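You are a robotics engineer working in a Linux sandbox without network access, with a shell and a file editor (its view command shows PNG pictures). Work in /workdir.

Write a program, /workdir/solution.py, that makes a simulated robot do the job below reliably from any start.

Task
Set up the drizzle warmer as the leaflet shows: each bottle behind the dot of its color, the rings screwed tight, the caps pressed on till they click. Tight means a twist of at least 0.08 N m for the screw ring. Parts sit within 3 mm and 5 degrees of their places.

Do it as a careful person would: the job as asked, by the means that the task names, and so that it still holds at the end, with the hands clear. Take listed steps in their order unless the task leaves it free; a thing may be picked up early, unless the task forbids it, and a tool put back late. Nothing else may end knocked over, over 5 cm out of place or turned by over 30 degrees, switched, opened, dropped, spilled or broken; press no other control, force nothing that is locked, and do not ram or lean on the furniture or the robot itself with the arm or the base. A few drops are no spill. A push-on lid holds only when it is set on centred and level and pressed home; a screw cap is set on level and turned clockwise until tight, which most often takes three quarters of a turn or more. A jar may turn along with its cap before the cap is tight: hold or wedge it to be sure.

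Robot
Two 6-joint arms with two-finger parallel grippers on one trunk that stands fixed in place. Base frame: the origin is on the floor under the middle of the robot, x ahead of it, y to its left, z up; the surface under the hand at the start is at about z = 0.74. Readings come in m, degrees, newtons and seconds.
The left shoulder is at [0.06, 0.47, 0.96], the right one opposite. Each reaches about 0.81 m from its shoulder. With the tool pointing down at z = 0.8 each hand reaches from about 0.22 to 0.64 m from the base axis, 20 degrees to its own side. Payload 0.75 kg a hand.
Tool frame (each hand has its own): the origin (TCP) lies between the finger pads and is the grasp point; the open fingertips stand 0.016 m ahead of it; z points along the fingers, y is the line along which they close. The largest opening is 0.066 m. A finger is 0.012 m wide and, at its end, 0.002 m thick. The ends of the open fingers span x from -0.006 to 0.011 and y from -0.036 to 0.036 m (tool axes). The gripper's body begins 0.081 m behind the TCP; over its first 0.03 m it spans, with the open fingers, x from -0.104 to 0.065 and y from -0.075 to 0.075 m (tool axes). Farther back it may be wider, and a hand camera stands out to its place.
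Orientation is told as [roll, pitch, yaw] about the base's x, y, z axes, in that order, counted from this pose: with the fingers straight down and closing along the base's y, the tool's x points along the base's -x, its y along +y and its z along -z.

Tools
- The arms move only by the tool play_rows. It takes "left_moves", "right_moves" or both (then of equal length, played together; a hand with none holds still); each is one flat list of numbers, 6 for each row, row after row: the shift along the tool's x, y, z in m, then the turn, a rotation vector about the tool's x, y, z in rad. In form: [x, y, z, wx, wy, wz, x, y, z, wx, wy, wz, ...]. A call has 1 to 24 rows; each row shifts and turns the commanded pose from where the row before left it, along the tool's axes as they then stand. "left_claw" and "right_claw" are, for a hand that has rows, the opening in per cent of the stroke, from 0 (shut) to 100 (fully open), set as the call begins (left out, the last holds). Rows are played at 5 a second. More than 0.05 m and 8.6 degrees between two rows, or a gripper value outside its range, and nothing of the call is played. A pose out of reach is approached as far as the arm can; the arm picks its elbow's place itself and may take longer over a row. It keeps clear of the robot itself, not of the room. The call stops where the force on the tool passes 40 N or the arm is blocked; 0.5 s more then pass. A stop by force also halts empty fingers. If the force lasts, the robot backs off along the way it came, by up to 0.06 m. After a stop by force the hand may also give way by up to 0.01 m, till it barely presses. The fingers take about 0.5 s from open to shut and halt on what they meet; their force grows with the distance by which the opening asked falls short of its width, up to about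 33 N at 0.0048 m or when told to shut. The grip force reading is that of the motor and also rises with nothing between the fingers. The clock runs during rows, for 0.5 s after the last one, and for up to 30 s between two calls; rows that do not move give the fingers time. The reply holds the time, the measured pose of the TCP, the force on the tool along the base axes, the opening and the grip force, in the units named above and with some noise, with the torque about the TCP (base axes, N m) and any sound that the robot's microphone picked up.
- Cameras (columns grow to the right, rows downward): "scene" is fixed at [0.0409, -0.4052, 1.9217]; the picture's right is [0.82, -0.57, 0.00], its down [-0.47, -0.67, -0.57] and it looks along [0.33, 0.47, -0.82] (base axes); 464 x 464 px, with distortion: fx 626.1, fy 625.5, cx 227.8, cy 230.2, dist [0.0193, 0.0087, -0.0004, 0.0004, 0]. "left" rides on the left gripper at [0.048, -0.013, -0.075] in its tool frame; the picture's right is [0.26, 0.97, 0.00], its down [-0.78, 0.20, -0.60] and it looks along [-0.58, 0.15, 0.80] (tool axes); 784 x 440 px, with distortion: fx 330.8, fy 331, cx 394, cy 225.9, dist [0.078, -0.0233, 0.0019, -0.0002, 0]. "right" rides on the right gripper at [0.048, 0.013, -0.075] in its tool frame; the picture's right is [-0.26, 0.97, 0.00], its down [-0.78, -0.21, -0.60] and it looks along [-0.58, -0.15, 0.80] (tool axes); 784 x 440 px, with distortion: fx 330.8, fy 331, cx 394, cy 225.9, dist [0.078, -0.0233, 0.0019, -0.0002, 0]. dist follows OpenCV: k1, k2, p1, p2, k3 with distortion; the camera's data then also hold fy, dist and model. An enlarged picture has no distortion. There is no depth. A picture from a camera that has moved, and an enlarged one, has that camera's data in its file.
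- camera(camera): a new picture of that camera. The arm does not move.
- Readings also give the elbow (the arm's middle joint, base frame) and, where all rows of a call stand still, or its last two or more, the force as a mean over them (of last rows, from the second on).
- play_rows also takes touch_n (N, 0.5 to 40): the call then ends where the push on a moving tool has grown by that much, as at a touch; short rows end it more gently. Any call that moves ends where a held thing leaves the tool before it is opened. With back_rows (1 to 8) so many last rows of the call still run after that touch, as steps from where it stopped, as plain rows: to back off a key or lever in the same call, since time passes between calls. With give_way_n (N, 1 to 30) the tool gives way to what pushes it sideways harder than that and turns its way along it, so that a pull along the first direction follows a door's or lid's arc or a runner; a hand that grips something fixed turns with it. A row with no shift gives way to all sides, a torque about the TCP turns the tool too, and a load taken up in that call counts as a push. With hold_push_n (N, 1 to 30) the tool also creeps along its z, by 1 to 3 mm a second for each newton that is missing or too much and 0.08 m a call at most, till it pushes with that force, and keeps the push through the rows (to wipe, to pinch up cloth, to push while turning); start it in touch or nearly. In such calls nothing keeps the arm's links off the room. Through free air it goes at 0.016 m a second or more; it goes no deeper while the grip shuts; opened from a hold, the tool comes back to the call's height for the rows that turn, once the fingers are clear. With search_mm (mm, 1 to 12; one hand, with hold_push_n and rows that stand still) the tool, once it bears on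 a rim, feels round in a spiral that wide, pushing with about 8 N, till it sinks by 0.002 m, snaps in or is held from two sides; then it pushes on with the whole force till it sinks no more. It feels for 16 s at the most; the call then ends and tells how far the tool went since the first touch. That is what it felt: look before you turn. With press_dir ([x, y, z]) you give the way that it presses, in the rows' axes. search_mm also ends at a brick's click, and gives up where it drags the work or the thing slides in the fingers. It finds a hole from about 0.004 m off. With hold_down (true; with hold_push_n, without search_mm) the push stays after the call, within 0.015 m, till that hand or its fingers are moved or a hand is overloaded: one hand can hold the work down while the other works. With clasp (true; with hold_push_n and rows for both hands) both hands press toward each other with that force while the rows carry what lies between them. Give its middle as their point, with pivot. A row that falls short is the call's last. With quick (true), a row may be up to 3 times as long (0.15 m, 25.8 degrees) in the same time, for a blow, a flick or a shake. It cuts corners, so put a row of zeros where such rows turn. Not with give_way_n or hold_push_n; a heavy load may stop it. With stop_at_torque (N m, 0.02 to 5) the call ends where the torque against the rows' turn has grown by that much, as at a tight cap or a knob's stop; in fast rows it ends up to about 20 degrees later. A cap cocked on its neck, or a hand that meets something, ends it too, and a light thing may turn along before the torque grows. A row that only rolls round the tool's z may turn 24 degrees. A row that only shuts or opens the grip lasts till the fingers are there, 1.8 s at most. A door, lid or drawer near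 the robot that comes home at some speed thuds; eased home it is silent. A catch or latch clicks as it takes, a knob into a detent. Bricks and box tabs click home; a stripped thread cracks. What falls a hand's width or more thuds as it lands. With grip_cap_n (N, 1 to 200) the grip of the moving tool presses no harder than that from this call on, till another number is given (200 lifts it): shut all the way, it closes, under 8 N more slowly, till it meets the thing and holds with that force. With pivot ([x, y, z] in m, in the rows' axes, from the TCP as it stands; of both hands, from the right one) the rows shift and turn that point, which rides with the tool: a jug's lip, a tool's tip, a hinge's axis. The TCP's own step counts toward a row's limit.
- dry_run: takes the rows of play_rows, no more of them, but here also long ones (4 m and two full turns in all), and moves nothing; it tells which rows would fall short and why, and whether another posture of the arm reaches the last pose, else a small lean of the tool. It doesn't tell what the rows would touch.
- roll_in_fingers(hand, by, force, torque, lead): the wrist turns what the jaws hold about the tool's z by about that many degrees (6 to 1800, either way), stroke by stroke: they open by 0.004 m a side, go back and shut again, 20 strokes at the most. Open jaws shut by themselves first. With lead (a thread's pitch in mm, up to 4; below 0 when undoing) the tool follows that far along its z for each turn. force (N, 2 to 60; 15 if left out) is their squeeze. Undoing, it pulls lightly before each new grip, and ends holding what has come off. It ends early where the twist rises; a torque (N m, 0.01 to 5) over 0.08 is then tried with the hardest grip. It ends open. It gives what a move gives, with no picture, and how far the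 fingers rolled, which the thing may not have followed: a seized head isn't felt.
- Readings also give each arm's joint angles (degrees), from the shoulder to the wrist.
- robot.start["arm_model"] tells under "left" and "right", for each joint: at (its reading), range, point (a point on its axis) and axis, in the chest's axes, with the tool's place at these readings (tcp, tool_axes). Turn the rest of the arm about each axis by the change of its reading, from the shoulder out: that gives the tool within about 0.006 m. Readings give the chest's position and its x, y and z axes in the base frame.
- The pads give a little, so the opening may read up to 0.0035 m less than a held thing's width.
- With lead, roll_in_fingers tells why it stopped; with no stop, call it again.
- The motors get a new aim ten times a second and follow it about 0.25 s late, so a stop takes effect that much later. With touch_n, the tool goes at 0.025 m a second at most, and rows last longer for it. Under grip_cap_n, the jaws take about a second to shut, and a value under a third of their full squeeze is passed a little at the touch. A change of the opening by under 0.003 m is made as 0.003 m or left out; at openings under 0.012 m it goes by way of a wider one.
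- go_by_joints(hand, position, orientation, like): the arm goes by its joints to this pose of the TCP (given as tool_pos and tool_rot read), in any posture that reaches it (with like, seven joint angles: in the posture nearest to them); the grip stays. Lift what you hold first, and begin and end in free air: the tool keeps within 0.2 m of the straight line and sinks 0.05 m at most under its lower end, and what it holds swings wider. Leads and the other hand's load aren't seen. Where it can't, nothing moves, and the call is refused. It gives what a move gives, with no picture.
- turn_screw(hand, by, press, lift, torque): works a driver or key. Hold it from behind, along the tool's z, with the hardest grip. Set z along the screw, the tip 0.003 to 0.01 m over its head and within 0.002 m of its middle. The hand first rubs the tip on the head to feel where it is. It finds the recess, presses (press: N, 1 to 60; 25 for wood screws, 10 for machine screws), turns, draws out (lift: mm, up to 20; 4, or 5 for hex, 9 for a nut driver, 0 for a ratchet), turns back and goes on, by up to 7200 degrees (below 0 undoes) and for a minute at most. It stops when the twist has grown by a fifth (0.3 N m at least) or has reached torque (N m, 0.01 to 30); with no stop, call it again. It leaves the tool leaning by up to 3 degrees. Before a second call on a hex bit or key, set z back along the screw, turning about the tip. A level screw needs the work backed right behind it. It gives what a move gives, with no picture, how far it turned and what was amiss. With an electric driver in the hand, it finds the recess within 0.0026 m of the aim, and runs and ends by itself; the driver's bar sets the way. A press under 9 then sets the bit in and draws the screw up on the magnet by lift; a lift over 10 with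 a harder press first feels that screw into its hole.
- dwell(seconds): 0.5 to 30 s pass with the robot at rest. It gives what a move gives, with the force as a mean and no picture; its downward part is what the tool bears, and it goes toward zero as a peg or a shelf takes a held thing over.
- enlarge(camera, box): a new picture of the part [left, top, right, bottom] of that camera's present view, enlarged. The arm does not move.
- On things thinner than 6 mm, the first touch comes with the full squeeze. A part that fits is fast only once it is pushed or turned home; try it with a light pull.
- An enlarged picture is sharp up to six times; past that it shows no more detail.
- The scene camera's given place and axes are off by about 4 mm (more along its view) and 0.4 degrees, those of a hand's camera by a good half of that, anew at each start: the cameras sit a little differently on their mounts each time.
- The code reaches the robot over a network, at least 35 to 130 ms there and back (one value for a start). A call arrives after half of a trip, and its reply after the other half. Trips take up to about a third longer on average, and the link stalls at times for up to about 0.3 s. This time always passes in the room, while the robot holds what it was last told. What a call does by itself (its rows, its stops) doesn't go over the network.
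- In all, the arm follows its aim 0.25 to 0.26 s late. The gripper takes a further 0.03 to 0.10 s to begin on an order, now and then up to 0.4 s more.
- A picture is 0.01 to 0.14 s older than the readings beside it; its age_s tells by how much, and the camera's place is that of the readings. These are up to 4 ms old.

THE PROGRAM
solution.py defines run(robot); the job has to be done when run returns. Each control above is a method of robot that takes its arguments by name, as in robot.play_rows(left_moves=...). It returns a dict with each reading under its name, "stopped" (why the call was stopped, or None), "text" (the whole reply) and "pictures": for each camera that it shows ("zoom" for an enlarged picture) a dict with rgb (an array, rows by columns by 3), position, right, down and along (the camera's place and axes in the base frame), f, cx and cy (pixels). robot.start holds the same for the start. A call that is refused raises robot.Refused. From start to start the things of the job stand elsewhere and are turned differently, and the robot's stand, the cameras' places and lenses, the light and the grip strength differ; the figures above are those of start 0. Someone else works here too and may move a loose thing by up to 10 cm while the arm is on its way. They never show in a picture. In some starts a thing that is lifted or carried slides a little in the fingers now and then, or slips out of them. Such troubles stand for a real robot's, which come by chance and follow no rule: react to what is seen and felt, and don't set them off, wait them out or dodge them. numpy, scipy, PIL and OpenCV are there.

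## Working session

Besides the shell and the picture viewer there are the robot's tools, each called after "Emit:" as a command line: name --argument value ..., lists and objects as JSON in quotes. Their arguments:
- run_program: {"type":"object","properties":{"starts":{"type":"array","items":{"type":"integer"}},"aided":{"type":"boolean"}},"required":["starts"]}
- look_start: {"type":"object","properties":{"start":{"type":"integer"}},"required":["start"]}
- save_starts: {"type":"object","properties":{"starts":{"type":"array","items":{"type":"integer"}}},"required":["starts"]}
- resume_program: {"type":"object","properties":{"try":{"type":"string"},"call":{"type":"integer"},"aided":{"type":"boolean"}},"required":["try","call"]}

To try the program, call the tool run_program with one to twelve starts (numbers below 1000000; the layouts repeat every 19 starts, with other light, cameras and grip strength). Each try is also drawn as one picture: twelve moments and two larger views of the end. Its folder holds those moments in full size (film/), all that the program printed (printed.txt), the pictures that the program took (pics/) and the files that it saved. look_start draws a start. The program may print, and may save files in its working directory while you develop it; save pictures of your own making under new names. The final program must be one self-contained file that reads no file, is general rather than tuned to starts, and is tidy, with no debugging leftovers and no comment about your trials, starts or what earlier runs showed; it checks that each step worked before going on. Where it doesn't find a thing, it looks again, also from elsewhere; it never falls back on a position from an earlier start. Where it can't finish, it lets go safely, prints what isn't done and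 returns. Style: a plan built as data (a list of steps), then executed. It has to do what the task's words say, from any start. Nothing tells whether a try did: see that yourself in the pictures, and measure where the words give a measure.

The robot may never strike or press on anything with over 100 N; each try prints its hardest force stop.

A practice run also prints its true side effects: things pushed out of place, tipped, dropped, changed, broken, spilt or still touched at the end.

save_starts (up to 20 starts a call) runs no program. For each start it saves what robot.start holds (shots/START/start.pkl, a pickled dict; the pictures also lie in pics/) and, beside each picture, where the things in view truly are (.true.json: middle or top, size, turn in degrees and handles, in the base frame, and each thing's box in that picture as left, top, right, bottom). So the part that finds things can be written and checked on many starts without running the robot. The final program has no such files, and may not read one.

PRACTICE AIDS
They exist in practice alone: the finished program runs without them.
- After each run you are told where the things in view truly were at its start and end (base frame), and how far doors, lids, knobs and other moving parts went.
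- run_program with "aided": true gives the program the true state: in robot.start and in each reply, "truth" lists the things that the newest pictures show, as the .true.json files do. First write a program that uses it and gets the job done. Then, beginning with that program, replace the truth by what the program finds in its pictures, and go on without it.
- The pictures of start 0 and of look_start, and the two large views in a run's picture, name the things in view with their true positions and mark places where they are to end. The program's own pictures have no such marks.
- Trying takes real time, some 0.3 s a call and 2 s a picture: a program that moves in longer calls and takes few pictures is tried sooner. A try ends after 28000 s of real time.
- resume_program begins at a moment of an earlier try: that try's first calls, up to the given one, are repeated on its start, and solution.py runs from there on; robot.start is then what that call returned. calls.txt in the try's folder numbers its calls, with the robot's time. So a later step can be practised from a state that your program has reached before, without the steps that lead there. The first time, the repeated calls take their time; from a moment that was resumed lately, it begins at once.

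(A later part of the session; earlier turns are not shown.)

```bash
cd /workdir && grep -H 'pressed [TF]' runs/0[56]*/log.txt | sed 's/runs\///; s/\/log.txt: */ /' | cut -c1-140 | tail -130
```

```text
055_start21 pressed True [-1.6  0.5  2.3] over [  1.4   0.5  22.8] [-7.4  2.7 18.8]
055_start21 pressed True [-0.7 -0.0  1.5] over [-2.2  2.7  5.2] [-5.2  2.4 10.0]
055_start21 pressed True [-0.2  0.1  1.5] over [-2.0  2.2 10.7] [-3.6  1.2 13.1]
055_start21 pressed True [-1.0  0.1 -0.8] over [  3.1   4.7  10.7] [ 10.5 -10.6  13.8]
055_start22 pressed True [-2.7  1.0  1.3] over [ 3.4 -3.8  9.9] [ 0.6 -0.8 15.8]
055_start22 pressed False [ 0.8  0.4  9.6] over [ 5.1 -5.1 17.2] [-1.7  0.4 21.5]
055_start22 pressed True [-0.7  0.6  1.8] over [ 3.5 -0.2 19.1] [-0.2  0.0 25.9]
055_start22 pressed True [-0.1  0.3  1.2] over [ 2.2 -0.7 10.0] [-7.9  5.6 13.7]
055_start22 pressed True [-1.8  1.4  1.4] over [ 2.4 -1.8 13.5] [ 7.8 -6.8 21.3]
055_start23 pressed True [-0.7  0.1  3.2] over [ 9.7 -7.7 19.9] [-3.7  0.6 21.0]
055_start23 pressed True [-0.5  0.4  0.9] over [ 5.8 -5.9 11.9] [-6.0  2.7 15.3]
055_start23 pressed False [-0.3  0.0  6.8] over [ 5.2 -6.8 17.0] [10.5 -5.0 20.1]
055_start23 pressed True [-0.2  0.9  1.6] over [ 3.5 -9.0 15.9] [-8.2  4.3 16.2]
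055_start23 pressed True [-0.5  0.2  0.5] over [ 2.5 -7.9 10.2] [-6.9  4.8 12.5]
055_start25 pressed True [-2.8  0.8  1.4] over [ 1.8 -0.1 10.6] [ 7.5 -2.3 17.3]
055_start25 pressed True [-1.4  0.5  1.8] over [ 2.8 -1.2 16.5] [ 5.8 -2.4 19.8]
055_start25 pressed True [-0.2  1.0  0.1] over [-2.3 -1.3 10.3] [ 3.0 -2.7 14.4]
055_start25 pressed True [-0.5 -0.4 -0.8] over [  1.4   4.4  15.4] [-5.1  3.8 17.2]
055_start28 pressed True [-0.2  0.5  1.5] over [  7.7   1.8  19.9] [-7.8  3.6 23.0]
055_start28 pressed True [-0.7  0.3  0.3] over [ 4.0  2.5  9.1] [ 8.6 -5.5 17.5]
055_start28 pressed True [-0.2  0.6  0.3] over [ 4.7 -0.8 20.7] [-8.0  5.9 20.2]
055_start28 pressed True [-0.5  0.4  0.8] over [  6.0   0.4  22.8] [-7.9  5.8 20.1]
055_start29 pressed True [-1.4  0.3  0.5] over [  0.7   4.6  10.0] [ 4.1 -1.4 16.0]
055_start29 pressed True [-0.7  0.2  0.5] over [-0.4  3.6 10.7] [ 0.3 -0.3 17.0]
055_start29 pressed True [-1.4  0.7  0.2] over [-0.5  4.4  7.1] [  0.5   0.1  12.8]
055_start29 pressed True [-0.7  0.5  5.9] over [  3.8   2.2  22.7] [ 4.3 -4.0 23.0]
055_start31 pressed True [-1.4  0.2  1.7] over [  2.8   2.4  10.6] [-3.4  1.3 15.0]
055_start31 pressed True [-1.9  0.8  1.5] over [  4.7   0.4  20.0] [ 6.4 -3.8 23.5]
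055_start31 pressed True [ 0.1  0.4  0.8] over [-0.6  3.3  7.5] [-7.5  6.8  9.4]
055_start31 pressed True [-0.6  0.1  1.1] over [  0.2   2.4  16.0] [-10.7   4.8  16.9]
055_start35 pressed True [-1.5  0.1  0.8] over [  7.9   0.8  17.3] [-0.1  0.2 23.0]
055_start35 pressed True [-1.4  0.9  1.2] over [ 9.1 -7.7 19.1] [ 2.4 -1.6 20.7]
055_start35 pressed True [-0.8  0.5  0.2] over [ 3.1 -0.7  8.4] [-3.2  1.0 14.1]
055_start35 pressed True [-0.9 -0.3 -1.6] over [ 7.5 -1.9 18.8] [-5.8  5.8 15.4]
059_start20 pressed False [ 0.1  0.4  4.9] over [ 5.5 -2.5 18.5] [ 1.3 -0.3 21.6]
059_start20 pressed True [-0.7  0.3  1.5] over [ 4.5 -1.6 18.9] [ 5.5 -1.3 24.3]
059_start20 pressed True [-1.3  0.5  1.7] over [ 5.9 -5.1 21.5] [-3.1  2.3 22.0]
059_start20 pressed True [-0.4  0.7  1.0] over [ 2.3 -5.9 18.2] [-10.2   7.5  16.4]
059_start20 pressed True [-0.7 -0.0  0.8] over [ 1.1 -3.8 11.9] [-7.0  8.0 11.1]
059_start21 pressed True [-0.3  0.1  3.9] over [-0.4  2.0 19.6] [-15.1   5.5  16.0]
059_start21 pressed True [-0.6  0.5  0.9] over [-2.3  3.4  7.1] [ 9.4 -4.0 15.2]
059_start21 pressed True [-0.4  0.3  1.0] over [-2.2  1.4  5.5] [ 8.0 -4.7 11.9]
059_start21 pressed True [-0.8  0.3 -0.9] over [  1.8   5.0  14.8] [-10.5  10.5  11.1]
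059_start24 pressed False [-0.5  0.1  7.5] over [  6.4   2.2  18.0] [-0.7  0.9 23.2]
059_start24 pressed True [-0.9  0.3  1.3] over [  5.9   2.0  15.8] [ 7.7 -2.0 23.4]
059_start24 pressed True [-1.2  0.4  1.2] over [  7.0   0.5  15.2] [ 1.4 -1.0 20.5]
059_start24 pressed True [-1.6 -0.1  0.5] over [  5.7   3.1  12.3] [ 5.4 -1.7 19.7]
059_start24 pressed True [-0.0  0.1  4.1] over [  5.1   0.1  17.4] [-9.5  6.8 16.9]
059_start26 pressed True [-0.9  0.2  1.1] over [-0.2  3.9  9.8] [ 1.8 -0.9 18.3]
059_start26 pressed True [ 0.0  0.2  1.9] over [  1.3   2.4  20.8] [-11.3   4.8  19.3]
059_start26 pressed True [-1.3  0.0 -0.5] over [ 2.4  5.6  8.7] [ 5.7 -5.4 15.0]
059_start26 pressed True [-0.6  0.4  0.9] over [  2.4   3.4  14.1] [ 0.6 -0.3 16.6]
059_start27 pressed True [-0.9 -0.3  1.3] over [  3.1   0.0  11.7] [-6.2  0.1 16.0]
059_start27 pressed True [-0.6  0.0 -0.5] over [-1.7  0.3  5.0] [ 5.2 -2.4 14.3]
059_start27 pressed True [-1.5  1.0  0.3] over [ 0.6 -1.1  7.0] [ 7.2 -3.2 16.6]
059_start27 pressed True [-0.6 -0.3  0.7] over [  3.8   0.9  18.4] [-7.4  5.1 19.9]
059_start28 pressed True [-0.5  0.5  0.9] over [  6.5   1.8  18.2] [-3.6  1.8 22.2]
059_start28 pressed True [-1.1  0.5  0.1] over [  3.8   2.4  11.2] [ 4.8 -3.0 17.7]
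059_start28 pressed True [-1.8  1.1  0.5] over [  5.8   0.5  22.1] [ 7.0 -5.1 26.2]
059_start28 pressed True [-1.5  1.5  0.8] over [  6.5   0.2  21.3] [ 4.4 -4.3 22.1]
059_start30 pressed True [-0.8  0.1  3.2] over [  5.3   0.0  21.2] [ 7.5 -2.4 25.0]
059_start30 pressed True [-1.8  0.8  0.9] over [ 4.6  2.3  7.4] [ 7.6 -2.4 12.8]
059_start30 pressed True [-1.2  0.2  0.9] over [  3.6   2.4  13.0] [11.1 -5.9 19.7]
059_start30 pressed True [-0.8 -0.1 -0.9] over [  5.8   3.0  12.1] [ 0.3 -0.5 13.2]
059_start32 pressed True [-1.2 -0.1  1.2] over [10.0 -6.2 13.1] [10.4 -4.0 19.3]
059_start32 pressed False [-1.5  0.9  7.3] over [12.3 -8.0 25.0] [  0.5   0.9  22.9]
059_start32 pressed False [-1.2  0.2  1.8] over [ 18.3   7.7  32.4] [13.5 -3.4 29.8]
059_start32 pressed True [-1.5  1.0  1.0] over [ 9.0 -8.7 20.2] [10.5 -6.1 21.4]
059_start32 pressed True [-1.1  0.6  1.1] over [  8.2 -12.0  28.0] [-4.7  2.9 20.5]
059_start33 pressed True [-0.4  0.3 -0.5] over [ 4.7 -8.6 16.1] [-9.3  4.9 20.3]
059_start33 pressed True [-1.2  0.2  0.9] over [ 3.6 -6.5 10.8] [ 4.8 -2.5 19.1]
059_start33 pressed True [-0.4 -0.4  0.5] over [ 2.0 -9.3 13.6] [-8.8  6.6 15.7]
059_start33 pressed True [-2.3  0.9  0.4] over [ 0.5 -9.6  7.5] [-0.5 -1.1 13.3]
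059_start34 pressed True [-2.1  0.4  1.2] over [10.4 -7.8 27.6] [ 9.0 -2.8 26.5]
059_start34 pressed True [-1.4  0.7  0.4] over [ 8.4 -9.5 27.7] [ 2.5 -2.1 23.1]
059_start34 pressed True [-1.1  0.7  0.8] over [ 7.1 -9.7 24.2] [-0.8  0.0 17.8]
059_start34 pressed True [-0.8  0.1 -1.5] over [ 6.1 -8.7 23.4] [10.8 -6.1 17.8]
059_start35 pressed True [-0.4 -0.0  0.9] over [ 3.3 -0.4 10.9] [-4.5  1.0 19.5]
059_start35 pressed True [-1.7  0.5  1.7] over [ 9.0 -7.8 21.0] [  1.8   0.2  24.3]
059_start35 pressed True [-1.5  0.8  0.1] over [ 2.4  0.0  4.7] [ 5.5 -2.0 16.7]
059_start35 pressed True [-1.2  0.5  0.5] over [ 3.5 -1.5  9.0] [ 7.9 -4.6 19.5]
059_start36 pressed True [-1.7  0.3  1.5] over [  9.8   2.2  18.3] [ 1.8 -0.6 24.3]
059_start36 pressed True [-0.6  0.0  0.3] over [  5.6   4.9  16.3] [  1.3   0.3  23.9]
059_start36 pressed True [-1.0  0.8  0.4] over [  5.3   4.6  14.5] [  0.6   0.9  21.4]
059_start36 pressed True [-0.8  0.5  0.9] over [  6.0   3.5  10.0] [ 5.8 -3.5 18.3]
065_start114 pressed True [-0.7  0.0  3.1] over [  6.9   0.6  16.6] [-11.2   3.5  18.6]
065_start114 pressed True [-1.3  0.6  1.4] over [ 4.5 -2.4 13.0] [-9.5  2.5 15.7]
065_start114 pressed True [-2.5  0.6  0.2] over [ 3.9 -0.1  6.7] [ 2.1 -1.2 14.7]
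065_start114 pressed True [-0.6 -0.3 -0.8] over [ 7.0 -5.6 21.5] [-7.7  6.9 17.6]
065_start115 pressed True [-1.7  0.6  0.7] over [ 4.9 -4.2 13.1] [ 4.4 -2.4 18.8]
065_start115 pressed True [-1.3  0.4  1.7] over [ 5.5 -6.2 18.1] [-4.9  3.4 19.5]
065_start115 pressed True [-1.0  0.6  0.6] over [ 2.2 -3.9  8.7] [ 4.7 -3.7 16.3]
065_start115 pressed True [-1.3  0.3  1.2] over [ 5.9 -4.9 19.8] [ 9.1 -7.3 21.7]
065_start117 pressed True [-1.2  1.1  1.4] over [ 1.0 -4.6  5.8] [ 2.3 -2.8 12.7]
065_start117 pressed True [-0.6  0.1  1.5] over [ 4.7 -1.4 19.2] [-12.4   7.9  17.2]
065_start117 pressed True [ 0.1  0.5  0.7] over [ 0.1 -2.7  6.8] [-10.4   7.8   9.1]
065_start117 pressed True [-0.4  0.1  1.0] over [  4.0   1.1  16.6] [-12.4   7.1  18.4]
065_start118 pressed True [-2.4  0.2  1.0] over [ 9.1 -5.4 15.6] [ 4.3 -0.5 20.0]
065_start118 pressed True [-1.0  0.4  0.9] over [ 8.4 -4.8 17.5] [-6.5  2.5 19.2]
065_start118 pressed True [-1.9  1.0 -0.2] over [ 3.0 -4.9  8.0] [10.6 -5.1 18.1]
065_start118 pressed True [-0.7 -0.0  0.7] over [ 6.5 -5.7 21.4] [-11.6   7.5  17.5]
065_start120 pressed True [-1.1 -0.0  1.2] over [  1.6   1.3  11.1] [  1.7   0.8  16.4]
065_start120 pressed True [-1.2  0.7  0.9] over [ 1.6 -0.6 11.2] [ 1.9 -0.9 14.9]
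065_start120 pressed True [-0.5  0.2  1.9] over [  0.3   1.4  16.8] [-10.6   5.3  17.0]
065_start120 pressed True [-1.1  0.0 -0.4] over [  7.8   4.8  24.9] [ 1.2 -0.7 22.8]
065_start124 pressed True [-0.7  0.2  0.5] over [  0.0   5.2  11.6] [-8.1  3.6 15.9]
065_start124 pressed True [-0.6 -0.4  0.2] over [  1.1   6.1  11.7] [-6.7  5.5 14.0]
065_start124 pressed True [-0.1  0.1  0.4] over [-0.7  3.9 12.0] [-8.8  5.3 15.7]
065_start124 pressed True [-1.1  0.9  0.9] over [  4.7   2.6  24.4] [ 6.8 -5.1 25.5]
065_start126 pressed True [-1.1  0.6  1.6] over [  5.7   0.3  17.7] [-1.6  0.9 20.2]
065_start126 pressed True [-1.4  0.7  0.9] over [ 0.9  4.5  5.9] [ 9.1 -7.4 16.7]
065_start126 pressed True [-0.6  1.0  0.6] over [-0.3  3.7  1.8] [10.1 -7.8 11.7]
065_start126 pressed True [-1.1  0.5  0.6] over [-0.6  2.4 11.3] [-7.5  3.4 14.2]
065_start127 pressed True [-1.2 -0.3  0.8] over [10.4 -4.7 14.7] [-1.9  0.6 16.1]
065_start127 pressed True [-1.8  0.7  1.1] over [ 9.0 -5.9 10.1] [ 1.4 -1.7 14.8]
065_start127 pressed True [-0.4  0.1  1.0] over [ 6.7 -6.9 11.0] [-5.5  1.9 13.9]
065_start127 pressed True [-1.2  0.6  1.4] over [ 9.7 -8.8 27.6] [-7.2  4.2 21.1]
065_start129 pressed True [-1.0  0.2  0.7] over [ 7.9 -6.2 16.2] [ 7.2 -3.1 18.6]
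065_start129 pressed True [-1.0  0.5  1.3] over [ 6.0 -7.2 14.1] [-9.6  4.8 11.3]
065_start129 pressed True [-0.7  0.1  1.3] over [ 8.9 -2.3 21.4] [  1.4   0.4  16.6]
065_start129 pressed False [-0.6  0.4 -2.0] over [ 8.9 -6.8 31.6] [-7.0  4.0 19.8]
065_start129 pressed False [-0.8  1.9 -1.2] over [  2.0 -16.9  34.2] [-15.2   9.2  18.3]
065_start131 pressed True [-1.1  0.2  1.8] over [  7.3   4.0  12.1] [-2.5  1.5 17.7]
065_start131 pressed True [-0.3  0.6  0.8] over [ 3.6  6.0  6.6] [-7.7  4.0 13.5]
065_start131 pressed True [-0.9  0.5  0.0] over [  5.0   4.6  12.5] [-3.6  2.8 18.5]
065_start131 pressed True [-1.2  1.2  3.7] over [  7.6   1.6  17.1] [ 6.1 -4.2 22.0]
065_start132 pressed True [-0.3 -0.2  4.2] over [11.6 -5.4 22.5] [-6.3  1.8 22.3]
065_start132 pressed True [-0.6  0.2  3.8] over [11.2 -8.2 25.7] [-8.3  3.8 21.4]
065_start132 pressed True [-1.2  1.1  0.8] over [ 5.6 -5.1  5.9] [10.3 -6.1 16.3]
065_start132 pressed True [-0.2 -0.2  0.7] over [ 6.2 -3.7  8.7] [-8.6  6.0 11.2]
```

```bash
cd /workdir && sed -n '287,340p' runs/065_start129/log.txt | cut -c1-200; cat runs/065_start129/printed.txt | cut -c1-400 | head -60; sed -n '2330,2412p' runs/065_start129/calls.txt | cut -c1-220
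```

```text
== 20 cap pressed onto bottle 4 call 2262 t 2886 cpu 122 mem 268
  take cap right [ 643.3 -199.9  746.7] lean 90 pitch -0 * cost 18.4 -> [344.0 -27.0 747.0] call 2262
    f140 take cap sup 0.79 sh 1.00 d [-0.7 -0.4  0.1] [-0.0 -0.0 -0.8]
    took 18.2 off [-1.3  0.0 -1.3]
    f141 check_hold cap sup 0.92 sh 0.48 d [ 0.1  0.3 -0.2] [-0.2  0.1 -0.0]
  take cap left [348.8 -18.7 747.0] lean 90 pitch -38  cost 10.1 -> seat call 2302
    f142 take cap sup 0.54 sh 1.00 d [ 2.6  1.8 -0.2] [ 0.0 -0.0  0.6]
    took 12.5 off [-0.7  0.0  0.1]
    REFUSED go_by_joints it found no way there; nothing moved
    f143 check_hold cap sup 0.80 sh 0.75 d [ 1.1 -0.9 -0.7] [-0.3 -1.2  0.0]
    f144 sight_top spout sup 0.69 sh 0.71 d [ 0.2  1.0  0.1] [ 0.0  0.0  0.0]
    settle left [ 0.1  0.9 -1.2]
    set_on [ 0.2 -0.5 -4.4] F [ 1.5 -1.7  4.8]
    pressed False [-0.6  0.4 -2.0] over [ 8.9 -6.8 31.6] [-7.0  4.0 19.8]
    f145 look_over bottle sup 0.61 sh 0.41 d [ 0.9  1.1 -0.4] [ 0.0 -0.0 -0.9]
    f146 look_over bottle sup 0.80 sh 0.40 d [ 0.4  0.3 -0.3] [-0.0 -0.0  0.8]
    f147 look_over bottle sup 0.76 sh 0.40 d [ 0.2 -0.1 -0.2] [-0.0 -0.0  0.4]
    f148 look_over bottle sup 0.68 sh 0.24 d [ 0.3 -0.2  0.2] [ 0.0  0.0  2.6]
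    f149 look_over nozzle sup 0.70 sh 0.17 d [-0.0  0.8 -0.1] [ 0.0  1.4  0.0]
    f150 look_over ring sup 0.65 sh 0.78 d [ 1.2  0.8  0.3] [-0.7 -1.5  0.0]
    f151 look_over cap sup 0.69 sh 1.00 d [ 0.9  0.6  0.8] [ 0.0 -0.6  0.0]
    yaw -0.3 of -80.8
    settle left [ 0.7  0.9  1.5]
    pressed False [-0.8  1.9 -1.2] over [  2.0 -16.9  34.2] [-15.2   9.2  18.3]
    f152 look_over bottle sup 0.70 sh 0.40 d [ 1.7  0.9 -0.7] [-0.0  0.0 -0.2]
    f153 look_over bottle sup 0.80 sh 0.40 d [ 0.4  0.1 -0.3] [-0.0  0.0 -0.5]
    f154 look_over bottle sup 0.77 sh 0.40 d [ 0.2 -0.1 -0.2] [ 0.0 -0.0  0.2]
    f155 look_over bottle sup 0.69 sh 0.23 d [ 0.1 -0.5  0.4] [ 0.0 -0.0  1.5]
    f156 look_over nozzle sup 0.59 sh 0.17 d [ 1.1  0.6  0.8] [ 0.4  2.0 -0.0]
    f157 look_over ring sup 0.63 sh 0.76 d [ 1.6  0.6  0.3] [-0.9 -1.5 -0.0]
    f158 look_over cap sup 0.72 sh 1.00 d [ 1.8  0.3  1.1] [-0.0  0.3  0.0]
    yaw -0.1 of -80.8
== 21 thermometer into its hole call 2411 t 3038 cpu 131 mem 280
  take thermometer left [ 692.6  465.2  748.9] lean 79 pitch 105  cost 18.0 -> [ 393.8  253.3  741.4] call 2411
    f159 take probe sup 0.69 sh 0.66 d [ 0.0  2.1 -0.0] [ 0.0 -0.0 -1.4]
    took 26.9 off [-0.9  0.0 -0.9]
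    f160 check_hold probe sup 0.91 sh 0.62 d [-1.1 -0.7 -2.4] [-1.6  0.2  0.8]
    f161 check_hold probe sup 0.91 sh 0.62 d [-1.1  0.9  3.6] [ 3.1  0.2  0.8]
    f162 check_hold probe sup 0.92 sh 0.62 d [-1.2 -1.6 -8.4] [-6.4  0.2  0.9]
    f163 check_hold probe sup 0.63 sh 0.65 d [-1.7  0.0 -9.8] [-7.1  0.1  1.2]
  take thermometer left [ 393.8  213.7  748.9] lean 79 pitch 52  cost 10.8 -> seat call 2440
    f164 take probe sup 0.66 sh 0.98 d [-0.6  1.0 -0.1] [-0.0 -0.0  0.5]
    took 26.8 off [-0.2  0.0 -1.5]
    f165 check_hold probe sup 0.73 sh 0.73 d [ 0.5  0.9 -0.4] [ 0.6  0.5  0.0]
    f166 check_hold probe sup 0.69 sh 0.74 d [-6.3  0.6 -0.7] [ 0.5  4.7  0.0]
    f167 check_hold probe sup 0.69 sh 0.74 d [ 6.1  1.0 -0.6] [ 0.8 -5.0  0.0]
    f168 check_hold probe sup 0.60 sh 0.73 d [ 7.4  0.5 -2.2] [ 0.4 -5.9  0.1]
    f169 sight warmer sup 0.53 sh 0.15 d [-0.3 -0.8  0.1] [ 0.0  0.0  0.2]
    f170 aim_at_hole mouth sup 0.90 sh 1.00 d [-0.0  0.6  0.0] [ 0.0  0.0  0.0]
    drop miss [ 2.2  2.0  3.0]
    settle left [-0.7 -1.1 -0.4]
    set_on [-0.3  0.6 -6.0] F [-0.4  0.6  3.8]
    lower miss [-0.7 -0.0  1.1] F [-17.1  17.5   3.0]
    f171 check_hold probe sup 0.75 sh 0.73 d [ 1.2  0.2 -0.1] [ 0.0 -0.4  0.0]
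The warmer is set up.
2330 2966.2 s go_by_joints
2331 2967.0 s go_by_joints
2332 2967.8 s go_by_joints
2333 2968.6 s go_by_joints
2334 2969.4 s go_by_joints
2335 2970.2 s go_by_joints
2336 2971.0 s go_by_joints
2337 2971.8 s go_by_joints
2338 2972.6 s go_by_joints
2339 2973.4 s go_by_joints
2340 2974.2 s go_by_joints
2341 2974.9 s play_rows
2342 2975.7 s play_rows
2343 2976.4 s play_rows
2344 2977.2 s play_rows
2345 2977.9 s play_rows
2346 2978.7 s play_rows
2347 2979.4 s play_rows
2348 2980.2 s play_rows
2349 2980.9 s play_rows
2350 2981.7 s play_rows
2351 2982.5 s play_rows
2352 2983.3 s play_rows
2353 2984.1 s play_rows
2354 2984.9 s go_by_joints
2355 2986.0 s play_rows
2356 2987.5 s play_rows
2357 2989.7 s go_by_joints
2358 2991.0 s play_rows
2359 2992.0 s play_rows
2360 2993.0 s dwell
2361 2993.1 s enlarge
2362 2994.4 s go_by_joints
2363 2995.5 s dwell
2364 2995.6 s enlarge
2365 2997.1 s go_by_joints
2366 2998.2 s dwell
2367 2998.2 s enlarge
2368 3002.4 s go_by_joints
2369 3004.0 s play_rows
2370 3004.8 s go_by_joints
2371 3005.6 s go_by_joints
2372 3006.4 s go_by_joints
2373 3007.3 s go_by_joints
2374 3008.1 s go_by_joints
2375 3008.8 s go_by_joints
2376 3009.7 s go_by_joints
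2377 3010.4 s go_by_joints
2378 3011.2 s go_by_joints
2379 3012.0 s go_by_joints
2380 3012.8 s go_by_joints
2381 3013.6 s go_by_joints
2382 3014.4 s go_by_joints
2383 3015.2 s go_by_joints
2384 3015.9 s go_by_joints
2385 3016.7 s play_rows
2386 3017.5 s play_rows
2387 3018.2 s play_rows
2388 3019.1 s play_rows
2389 3019.8 s play_rows
2390 3020.6 s play_rows
2391 3021.3 s play_rows
2392 3022.1 s play_rows
2393 3022.8 s play_rows
2394 3023.6 s play_rows
2395 3024.3 s play_rows
2396 3025.1 s play_rows
2397 3025.8 s play_rows
2398 3026.7 s go_by_joints
2399 3028.0 s play_rows
2400 3029.2 s go_by_joints
2401 3030.3 s play_rows
2402 3031.6 s play_rows
2403 3032.6 s dwell
2404 3032.7 s enlarge
2405 3034.0 s go_by_joints
2406 3035.1 s dwell
2407 3035.2 s enlarge
2408 3036.7 s go_by_joints
2409 3037.8 s dwell
2410 3037.8 s enlarge
2411 3041.8 s play_rows
2412 3043.3 s go_by_joints
```

```bash
cd /workdir && cat src/27_parts.py | head -170
```

```text
# ---------------------------------------------------------------------------------------------
# The kit and the gripper. Every part's origin is the middle of its foot. The warmer's origin lies
# under the middle of its well, its x axis runs along the well and its dots are on the -y side.
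# ---------------------------------------------------------------------------------------------

SLOT_X = (-84, -28, 28, 84)
DOT_Y, DOT_RADIUS = -46, 9.4
PROBE_HOLE = (135, 0)
# Heights of the parts' feet: on the warmer, above the table; on a bottle, above the bottle's foot.
WARMER_TOP, LINER_SEAT, COVER_SEAT, BOTTLE_SEAT, PROBE_SEAT = np.array([50, 16, 53.5, 20, 16]) * MM
NOZZLE_SEAT, RING_START, RING_SEAT, CAP_SEAT = np.array([102, 98.8, 93, 126.7]) * MM

WARMER = Shape(
    Loft([(0, 152, 56, 8), (50, 152, 56, 8)], at=(0, -12), rims={1: LIGHT_IN}),
    Loft([(16, 115.8, 25.8, 1.5), (50, 115.8, 25.8, 1.5)], hollow=True, rims={1: DARK_IN}),
    Loft([(16, 2.6, 2.6, 1.6), (50, 2.6, 2.6, 1.6)], at=PROBE_HOLE, hollow=True, rims={1: DARK_IN}),
    *[Loft([(49.9, DOT_RADIUS), (50, DOT_RADIUS)], at=(x, DOT_Y), rims={1: DARK_IN}) for x in SLOT_X])
LINER = Shape(
    Loft([(0, 114.8, 24.8, 5.5), (45.6, 114.8, 24.8, 5.5)]),
    Loft([(2, 112.5, 22.2, 3.2), (45.6, 112.5, 22.2, 3.2)], hollow=True, rims={1: DARK_IN}))
COVER = Shape(
    Loft([(0, 119, 29, 1), (13, 119, 29, 1)], rims={1: PURPLE_IN}),
    Loft([(0, 116, 26, 1), (9, 116, 26, 1)], hollow=True),
    *[Loft([(9, 18.8, 18.8, 7), (13, 18.8, 18.8, 7)], at=(x, 0), hollow=True, rims={0: ANY, 1: ANY}) for x in SLOT_X])
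BOTTLE = Shape(
    Loft([(0, 18, 18, 8.5), (72, 18, 18, 8.5), (78.7, 18, 18, 8.5), (86, 12.2, 12.2, 5.5)],
         rims={0: ANY, 1: ANY, 2: ANY, 3: ANY}, limbs={0: ANY, 1: ANY}),
    Loft([(86, 11.5), (93, 11.5), (94, 12.2), (100.5, 12.2), (102, 11.4)], rims={4: ANY}),
    Loft([(102, 7.9), (107.8, 7.9), (110, 6.5)], rims={2: ANY}, limbs={0: ANY}),
    Loft([(110, 5), (110.05, 5)], rims={1: DARK_IN}))
NOZZLE = Shape(
    Loft([(0, 12), (2, 12)], rims={1: ANY}),
    Loft([(2, 9.5), (13, 9.5), (24, 6.05)], rims={0: ANY, 2: ANY}, limbs={0: ANY, 1: ANY}),
    Loft([(24, 4), (31.3, 4), (33, 2.8)], rims={2: ANY}, limbs={0: ANY}),
    Loft([(30, 1.3), (33, 1.3)], hollow=True, rims={1: DARK_IN}))
RING = Shape(
    Loft([(0, 16.6), (13, 16.6), (14, 15.5)], rims={0: ANY, 1: ANY}, limbs={0: ANY}),
    Loft([(0, 13), (11.3, 13), (11.4, 10.5), (14, 10.5)], hollow=True, rims={3: ANY}))
CAP = Shape(
    Loft([(0, 7), (9.4, 7), (16, 7), (18, 6.3), (19, 5.4)], rims={0: ANY, 1: ANY, 3: ANY, 4: ANY}, limbs={0: ANY, 1: ANY}),
    Loft([(0, 4.3), (9, 4.3)], hollow=True, rims={0: DARK_IN}))
PROBE = Shape(
    Loft([(66, 4), (68.3, 14.4), (79.3, 14.4), (80.5, 13)], rims={1: ANY, 2: ANY, 3: ANY}, limbs={1: ANY}),
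    Loft([(0, 0.5), (3, 2), (66, 2)], limbs={0: ANY, 1: ANY}))
STAND = Shape(
    Loft([(0, 25, 25, 1), (42, 25, 25, 1)], rims={1: ANY}),
    Loft([(10, 2.6), (42, 2.6)], hollow=True, rims={1: DARK_IN}))

FINGERTIP = np.array([4.3, 0, 16.4]) * MM
STROKE, SLACK = 66 * MM, 12 * MM
PITCH_STEP = 7.5
ALL_ROUND = np.arange(0, 360, 7.5)


def opening_for(width):
    return min(width + SLACK, STROKE)


class Grip:
    """Where the fingers take a part (mm, degrees): their tips `height` above its foot and `aside` from
    its middle, where it is `width` wide. The tool may face `facings` in the part's frame, pitch about
    its closing line by up to `pitch`, and lean across that line by `leans`; the fingers open by `slack`.
    A `makeshift` serves only to move the part. What is pinched by a thin wall comes into line with the fingers.
    """

    def __init__(self, height, width, pitch, facings=ALL_ROUND, leans=(0,), aside=0, cost=0.0, makeshift=False, slack=12):
        self.height, self.width, self.aside, self.pinch = height * MM, width * MM, aside * MM, width < 4
        self.opening = min(self.width + slack * MM, STROKE)
        self.pitches = np.arange(-(pitch // PITCH_STEP), pitch // PITCH_STEP + 1) * PITCH_STEP
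        self.facings, self.leans, self.cost, self.makeshift = facings, leans, cost, makeshift


class Hold:
    """A grip at one facing, lean and pitch; `tool` is the tool's pose in the part's frame."""

    def __init__(self, grip, facing, lean, pitch):
        self.grip, self.facing, self.pitch = grip, facing * DEG, pitch * DEG
        axes = turn(X * lean * DEG) @ turn(-Y * self.pitch) @ DOWN
        tips = Y * grip.aside + Z * (grip.height + (2 + 4 * abs(np.sin(self.pitch))) * MM) + axes[:, 2] * 2 * MM
        self.tool = flat(0, 0, 0, self.facing) @ frame(tips - axes @ FINGERTIP, axes)
        self.cost = grip.cost + grip.pinch * (lean / 25) ** 2


class Kind:
    """A sort of part.

    period: the turn about its axis after which it looks the same (0 if round);
    sure: the support from which a sighting needs no closer look;
    rests: the ways it can lie on the table, as (lean of its axis, height of its origin);
    tint: how its colour differs from the table's; marks: points on it (mm) that help to calibrate;
    pitch: the one at which it is best held for putting it in place.
    Holds that differ only by the part's symmetry form a family. Its neighbours differ by a pitch step,
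    and it is `shut` into another one if the part turns as the fingers close.
    """

    def __init__(self, name, shape, count, period, sure, rests, grips=(), tint=None, marks=(), pitch=0):
        self.name, self.shape, self.count, self.period, self.sure = name, shape, count, period * DEG, sure
        self.tint, self.marks, self.pitch = tint, np.array(marks) * MM, pitch * DEG
        self.rests = [frame((-np.sin(lean * DEG) * shape.height / 2, 0, lift * MM), turn(Y * lean * DEG))
                      for lean, lift in rests]
        self.holds, members = [], {}
        for grip in grips:
            for facing, lean, pitch in itertools.product(grip.facings, grip.leans, grip.pitches):
                members.setdefault((grip, facing % period if period else 0, lean, pitch), []).append(len(self.holds))
                self.holds.append(Hold(grip, facing, lean, pitch))
        self.tools = np.array([hold.tool for hold in self.holds])
        self.openings = np.array([hold.grip.opening for hold in self.holds])
        self.families = np.array(list(members.values()))
        order = {family: index for index, family in enumerate(members)}
        self.neighbours = np.array([[order.get((*family[:3], family[3] + step * PITCH_STEP), index) for step in (0, -1, 1)]
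                                    for family, index in order.items()])
        self.shut = np.array([order[grip, facing, 0 if grip.pinch else lean, pitch] for grip, facing, lean, pitch in order])


UPRIGHT, ALONG, ACROSS = (0, 0), (0, 180), (90, 270)
PURPLE, RED = unit(np.array([[1, -6, 5], [9, -5, -4.0]]))
KINDS = {kind.name: kind for kind in (
    Kind("warmer", WARMER, 1, 360, 0.4, [UPRIGHT], marks=[(x, y, 50) for x in (-100, 100) for y in (-46, 26)]),
    Kind("cover", COVER, 1, 180, 0.55, [UPRIGHT], [Grip(3, 58, 45, ALONG), Grip(5, 18.4, 38, ACROSS, cost=2)],
         PURPLE, [(-84, 0, 12), (84, 0, 12)]),
    Kind("liner", LINER, 1, 180, 0.72, [UPRIGHT],
         [Grip(28, 50, 45, ALONG), Grip(37, 50, 45, ALONG, cost=2), Grip(33, 51.5, 30, ALONG, (-14, 14), cost=5),
          *[Grip(34, 2.5, 30, ALONG, range(-45, 46, 15), aside, 4, True, 24) for aside in (-23.6, 23.6)]]),
    Kind("stand", STAND, 1, 90, 0.6, [UPRIGHT]),
    Kind("bottle", BOTTLE, 4, 90, 0.44, [UPRIGHT, (90, 18)], [Grip(90, 24.4, 143, ALL_ROUND[::2])], marks=[(0, 0, 85)]),
    Kind("ring", RING, 4, 0, 0.55, [UPRIGHT, (90, 16.4), (180, 14)],
         [Grip(4, 32.8, 180), Grip(7, 32.8, 53, cost=2, makeshift=True),
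          *[Grip(6, 9, 45, aside=aside, cost=6, makeshift=True) for aside in (-12, 12)]], PURPLE, [(0, 0, 11)]),
    Kind("cap", CAP, 4, 0, 0.7, [UPRIGHT, (90, 7), (180, 19)],
         [Grip(5, 14, 180), Grip(7.5, 19, 0, leans=(-90, 90), cost=2, makeshift=True)], RED),
    Kind("thermometer", PROBE, 1, 0, 0.6, [(79.3, 1.4)], [Grip(69, 28.8, 128, slack=7)], pitch=20),
    Kind("nozzle", NOZZLE, 4, 0, 0.6, [UPRIGHT, (105, 12.1)],
         [Grip(5, 19, 158), Grip(24, 8, 53, cost=3, makeshift=True)]))}

# One finger in the tool frame (mm), with y counted outward from its tip.
FINGER_PIECES = [np.array([[-0.9, 0, 16.3], [9.4, 0, 16.5], [9.4, 2, 16.5], [-0.9, 2, 16.3],
                           [-24, 6.3, -48], [20.3, 5.4, -38], [20.3, 24.4, -38], [-24, 30, -48]]),
                 np.array([(x, y, z) for x, z in ((15, -37), (26, -45), (28, -51), (25, -57), (20, -71),
                                                  (-31, -71), (-30, -50)) for y in (6, 30)])]
FINGER_PLANES = [ConvexHull(piece * MM).equations for piece in FINGER_PIECES]
FINGER_EDGES = [([9.38, 0, 16.51], [-0.87, -0.16, 16.2], Z),
                ([-0.87, -0.16, 16.2], [-15.22, 3.78, -23.8], -X),
                ([9.19, 2.89, 14.56], [14.97, 14.44, -13.44], X)]


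class Fingertips:
    """The edges that the open fingers show against the room."""
    radius, long = 0.04, False

    @staticmethod
    def edges(eye, spacing):
        return [(*line_samples(*((np.array([start, end]) * MM + Y * STROKE / 2) * [1, side, 1]), out, spacing), DARK_IN)
                for start, end, out in FINGER_EDGES for side in (1, -1)]

    @staticmethod
    def hides(points, eye):
        return np.zeros(len(points), bool)


FINGERTIPS = Fingertips()


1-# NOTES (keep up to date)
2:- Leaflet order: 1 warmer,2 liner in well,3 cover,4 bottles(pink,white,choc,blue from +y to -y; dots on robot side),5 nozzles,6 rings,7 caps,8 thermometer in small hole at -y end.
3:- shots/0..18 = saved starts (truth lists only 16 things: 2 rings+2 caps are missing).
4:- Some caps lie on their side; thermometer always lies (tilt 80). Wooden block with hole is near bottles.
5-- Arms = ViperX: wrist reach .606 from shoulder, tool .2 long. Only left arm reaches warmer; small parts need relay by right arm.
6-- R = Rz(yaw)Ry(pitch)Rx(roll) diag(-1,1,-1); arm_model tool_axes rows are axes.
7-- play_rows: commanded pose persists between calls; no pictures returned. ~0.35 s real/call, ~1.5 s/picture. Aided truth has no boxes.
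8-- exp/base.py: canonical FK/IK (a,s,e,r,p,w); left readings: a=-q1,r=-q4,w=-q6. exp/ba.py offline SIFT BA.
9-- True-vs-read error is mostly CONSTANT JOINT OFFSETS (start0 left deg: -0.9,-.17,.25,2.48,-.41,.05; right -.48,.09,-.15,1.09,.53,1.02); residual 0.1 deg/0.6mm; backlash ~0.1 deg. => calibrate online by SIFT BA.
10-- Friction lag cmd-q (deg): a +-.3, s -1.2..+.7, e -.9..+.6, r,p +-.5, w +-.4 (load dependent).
--
```

```bash
cd /workdir && grep -n -A62 '^== 18' runs/059_start32/log.txt | cut -c1-170; ls runs/059_start32 | grep -v '^f[0-9]'
```

```text
256:== 18 cap pressed onto bottle 2 call 1397 t 1830 cpu 87 mem 233
257-  take cap right [ 471.5 -112.6  749.5] lean 0 pitch 7  cost 5.0 -> [340.0 -11.2 740.0] call 1397
258-    f116 take cap sup 0.75 sh 1.00 d [-0.3 -0.2  0.0] [ 0.0  0.0  0.0]
259-    took 12.9 off [-0.1  0.0  0.1]
260-    f117 check_hold cap sup 0.87 sh 0.69 d [-0.0 -0.1  0.4] [ 0.8 -0.5 -0.0]
261-  take cap left [340.0 -11.2 749.5] lean 0 pitch 15  cost 0.8 -> seat call 1423
262-    f118 take cap sup 0.77 sh 1.00 d [-0.3  0.9 -0.1] [ 0.0  0.0  0.0]
263-    took 12.9 off [-0.4  0.0 -0.5]
264-    f119 check_hold cap sup 0.86 sh 0.68 d [ 0.2  0.1  0.3] [-0.6 -1.5  0.0]
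265-    f120 sight_top spout sup 0.59 sh 0.76 d [ 0.2  1.7  0.0] [ 0.0  0.0  0.0]
266-    set_on [ 0.1  0.4 -4.6] F [ 2.9 -1.0  5.2]
267-    pressed False [-1.5  0.9  7.3] over [12.3 -8.0 25.0] [  0.5   0.9  22.9]
268-    f121 look_over bottle sup 0.52 sh 0.38 d [ 0.2 -0.2 -0.7] [ 0.3 -0.0  0.0]
269-    f122 look_over bottle sup 0.66 sh 0.39 d [-0.5  0.2 -0.4] [-0.0  0.0 -1.3]
270-    f123 look_over bottle sup 0.80 sh 0.37 d [-0.2  0.2  0.5] [-0.0  0.0 -1.2]
271-    f124 look_over bottle sup 0.76 sh 0.34 d [-0.2 -0.5 -0.6] [-0.0  0.0 -0.4]
272-    f125 look_over nozzle sup 0.79 sh 0.15 d [ 0.2 -0.7  0.5] [-1.0 -1.9 -0.0]
273-    f126 look_over ring sup 0.59 sh 0.79 d [-0.3 -0.7 -0.3] [-0.1  0.6  0.0]
274-    f127 look_over cap sup 0.57 sh 1.00 d [ 0.7 -0.4  0.4] [ 0.5 -0.7 -0.0]
275-    yaw -0.6 of -92.4
276-      TRUE piping nozzle [0.584, 0.229, 0.878] 64.0 0
277-      TRUE white candy bottle [0.584, 0.229, 0.815] -93.0 0
278-      TRUE tip cap [0.584, 0.229, 0.897] -79.0 0
279-    REFUSED go_by_joints it found no way there; nothing moved
280-    REFUSED go_by_joints it found no way there; nothing moved
281-    REFUSED go_by_joints it found no way there; nothing moved
282-    REFUSED go_by_joints it found no way there; nothing moved
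283-    drop miss [-0.7 -4.8  0.1]
284-    pressed False [-1.2  0.2  1.8] over [ 18.3   7.7  32.4] [13.5 -3.4 29.8]
285-    f128 look_over bottle sup 0.56 sh 0.39 d [-1.3 -1.7 -0.7] [ 0.1 -0.5  0.9]
286-    f129 look_over bottle sup 0.69 sh 0.40 d [-0.5  0.1 -0.2] [-0.0 -0.0 -0.0]
287-    f130 look_over bottle sup 0.76 sh 0.39 d [-0.0 -0.0 -0.2] [ 0.0  0.0 -0.1]
288-    f131 look_over bottle sup 0.80 sh 0.34 d [-0.1 -0.5 -0.7] [ 0.0  0.0  0.6]
289-    f132 look_over nozzle sup 0.71 sh 0.27 d [-2.8 -2.5  0.3] [-0.8 -1.5 -0.0]
290-    f133 look_over ring sup 0.60 sh 0.78 d [-2.0 -1.8 -0.2] [ 0.1 -0.9 -0.0]
291-    f134 look_over cap sup 0.60 sh 0.99 d [-3.1 -2.1  0.4] [ 0.4 -0.1  0.0]
292-    yaw 1.1 of -92.4
293-      TRUE piping nozzle [0.581, 0.227, 0.878] 65.0 0
294-      TRUE white candy bottle [0.582, 0.228, 0.815] -90.0 0
295-      TRUE tip cap [0.581, 0.227, 0.897] -117.0 0
296-== 19 cap pressed onto bottle 3 call 1533 t 1988 cpu 94 mem 253
297-  take cap right [606.4 -91.2 749.4] lean 0 pitch 30  cost 7.7 -> [ 391.2   26.2  740.0] call 1533
298-    f135 take cap sup 0.84 sh 1.00 d [-0.6 -0.6  0.2] [ 0.0  0.0  0.0]
299-    took 12.5 off [ 1.7  0.0 -0.4]
300-    f136 check_hold cap sup 0.90 sh 0.71 d [ 0.4  1.8  0.8] [ 1.3 -0.8 -0.0]
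301-  take cap left [ 391.2   26.2  749.5] lean 0 pitch 15  cost 1.2 -> seat call 1559
302-    f137 take cap sup 0.77 sh 1.00 d [-0.7  0.8 -0.0] [ 0.0  0.0  0.0]
303-    took 12.7 off [-0.0  0.0 -0.4]
304-    f138 check_hold cap sup 0.81 sh 0.69 d [ 0.5 -0.1  0.2] [-0.7 -1.6 -0.0]
305-    f139 sight_top spout sup 0.73 sh 0.76 d [ 1.4 -0.5  0.1] [ 0.0  0.0  0.0]
306-    settle left [ 0.6 -0.6  1.7]
307-    set_on [ 0.5 -0.2 -2.9] F [ 3.2 -2.0  5.0]
308-    ! 1605 left  heard: snap
309-    pressed True [-1.5  1.0  1.0] over [ 9.0 -8.7 20.2] [10.5 -6.1 21.4]
310-== 20 cap pressed onto bottle 4 call 1608 t 2068 cpu 95 mem 251
311-  take cap right [ 672.4 -178.0  749.5] lean 0 pitch 30  cost 9.2 -> [ 391.2   22.5  740.0] call 1608
312-    f140 take cap sup 0.84 sh 1.00 d [-0.9 -0.7  0.2] [ 0.0  0.0  0.0]
313-    took 12.7 off [ 2.0  0.0 -0.2]
314-    f141 check_hold cap sup 0.89 sh 0.75 d [ 0.3  1.1  0.0] [ 1.0 -0.4  0.0]
315-  take cap left [ 391.2   22.5  749.5] lean 0 pitch 22  cost 2.2 -> seat call 1637
316-    f142 take cap sup 0.82 sh 1.00 d [-0.4  0.2  0.1] [ 0.0  0.0  0.0]
317-    took 12.5 off [-0.0  0.0 -1.3]
318-    f143 check_hold cap sup 0.83 sh 0.68 d [ 1.4 -0.6  0.1] [-0.8 -2.2 -0.0]
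calls.txt
film
film.png
log.txt
pics
printed.txt
solution.py
state_0.pkl
state_108.pkl
state_1126.pkl
state_1326.pkl
state_1397.pkl
state_148.pkl
state_1533.pkl
state_1608.pkl
state_1684.pkl
state_1726.pkl
state_189.pkl
state_238.pkl
state_284.pkl
state_332.pkl
state_380.pkl
state_430.pkl
state_485.pkl
state_580.pkl
state_663.pkl
state_73.pkl
state_806.pkl
state_964.pkl
```

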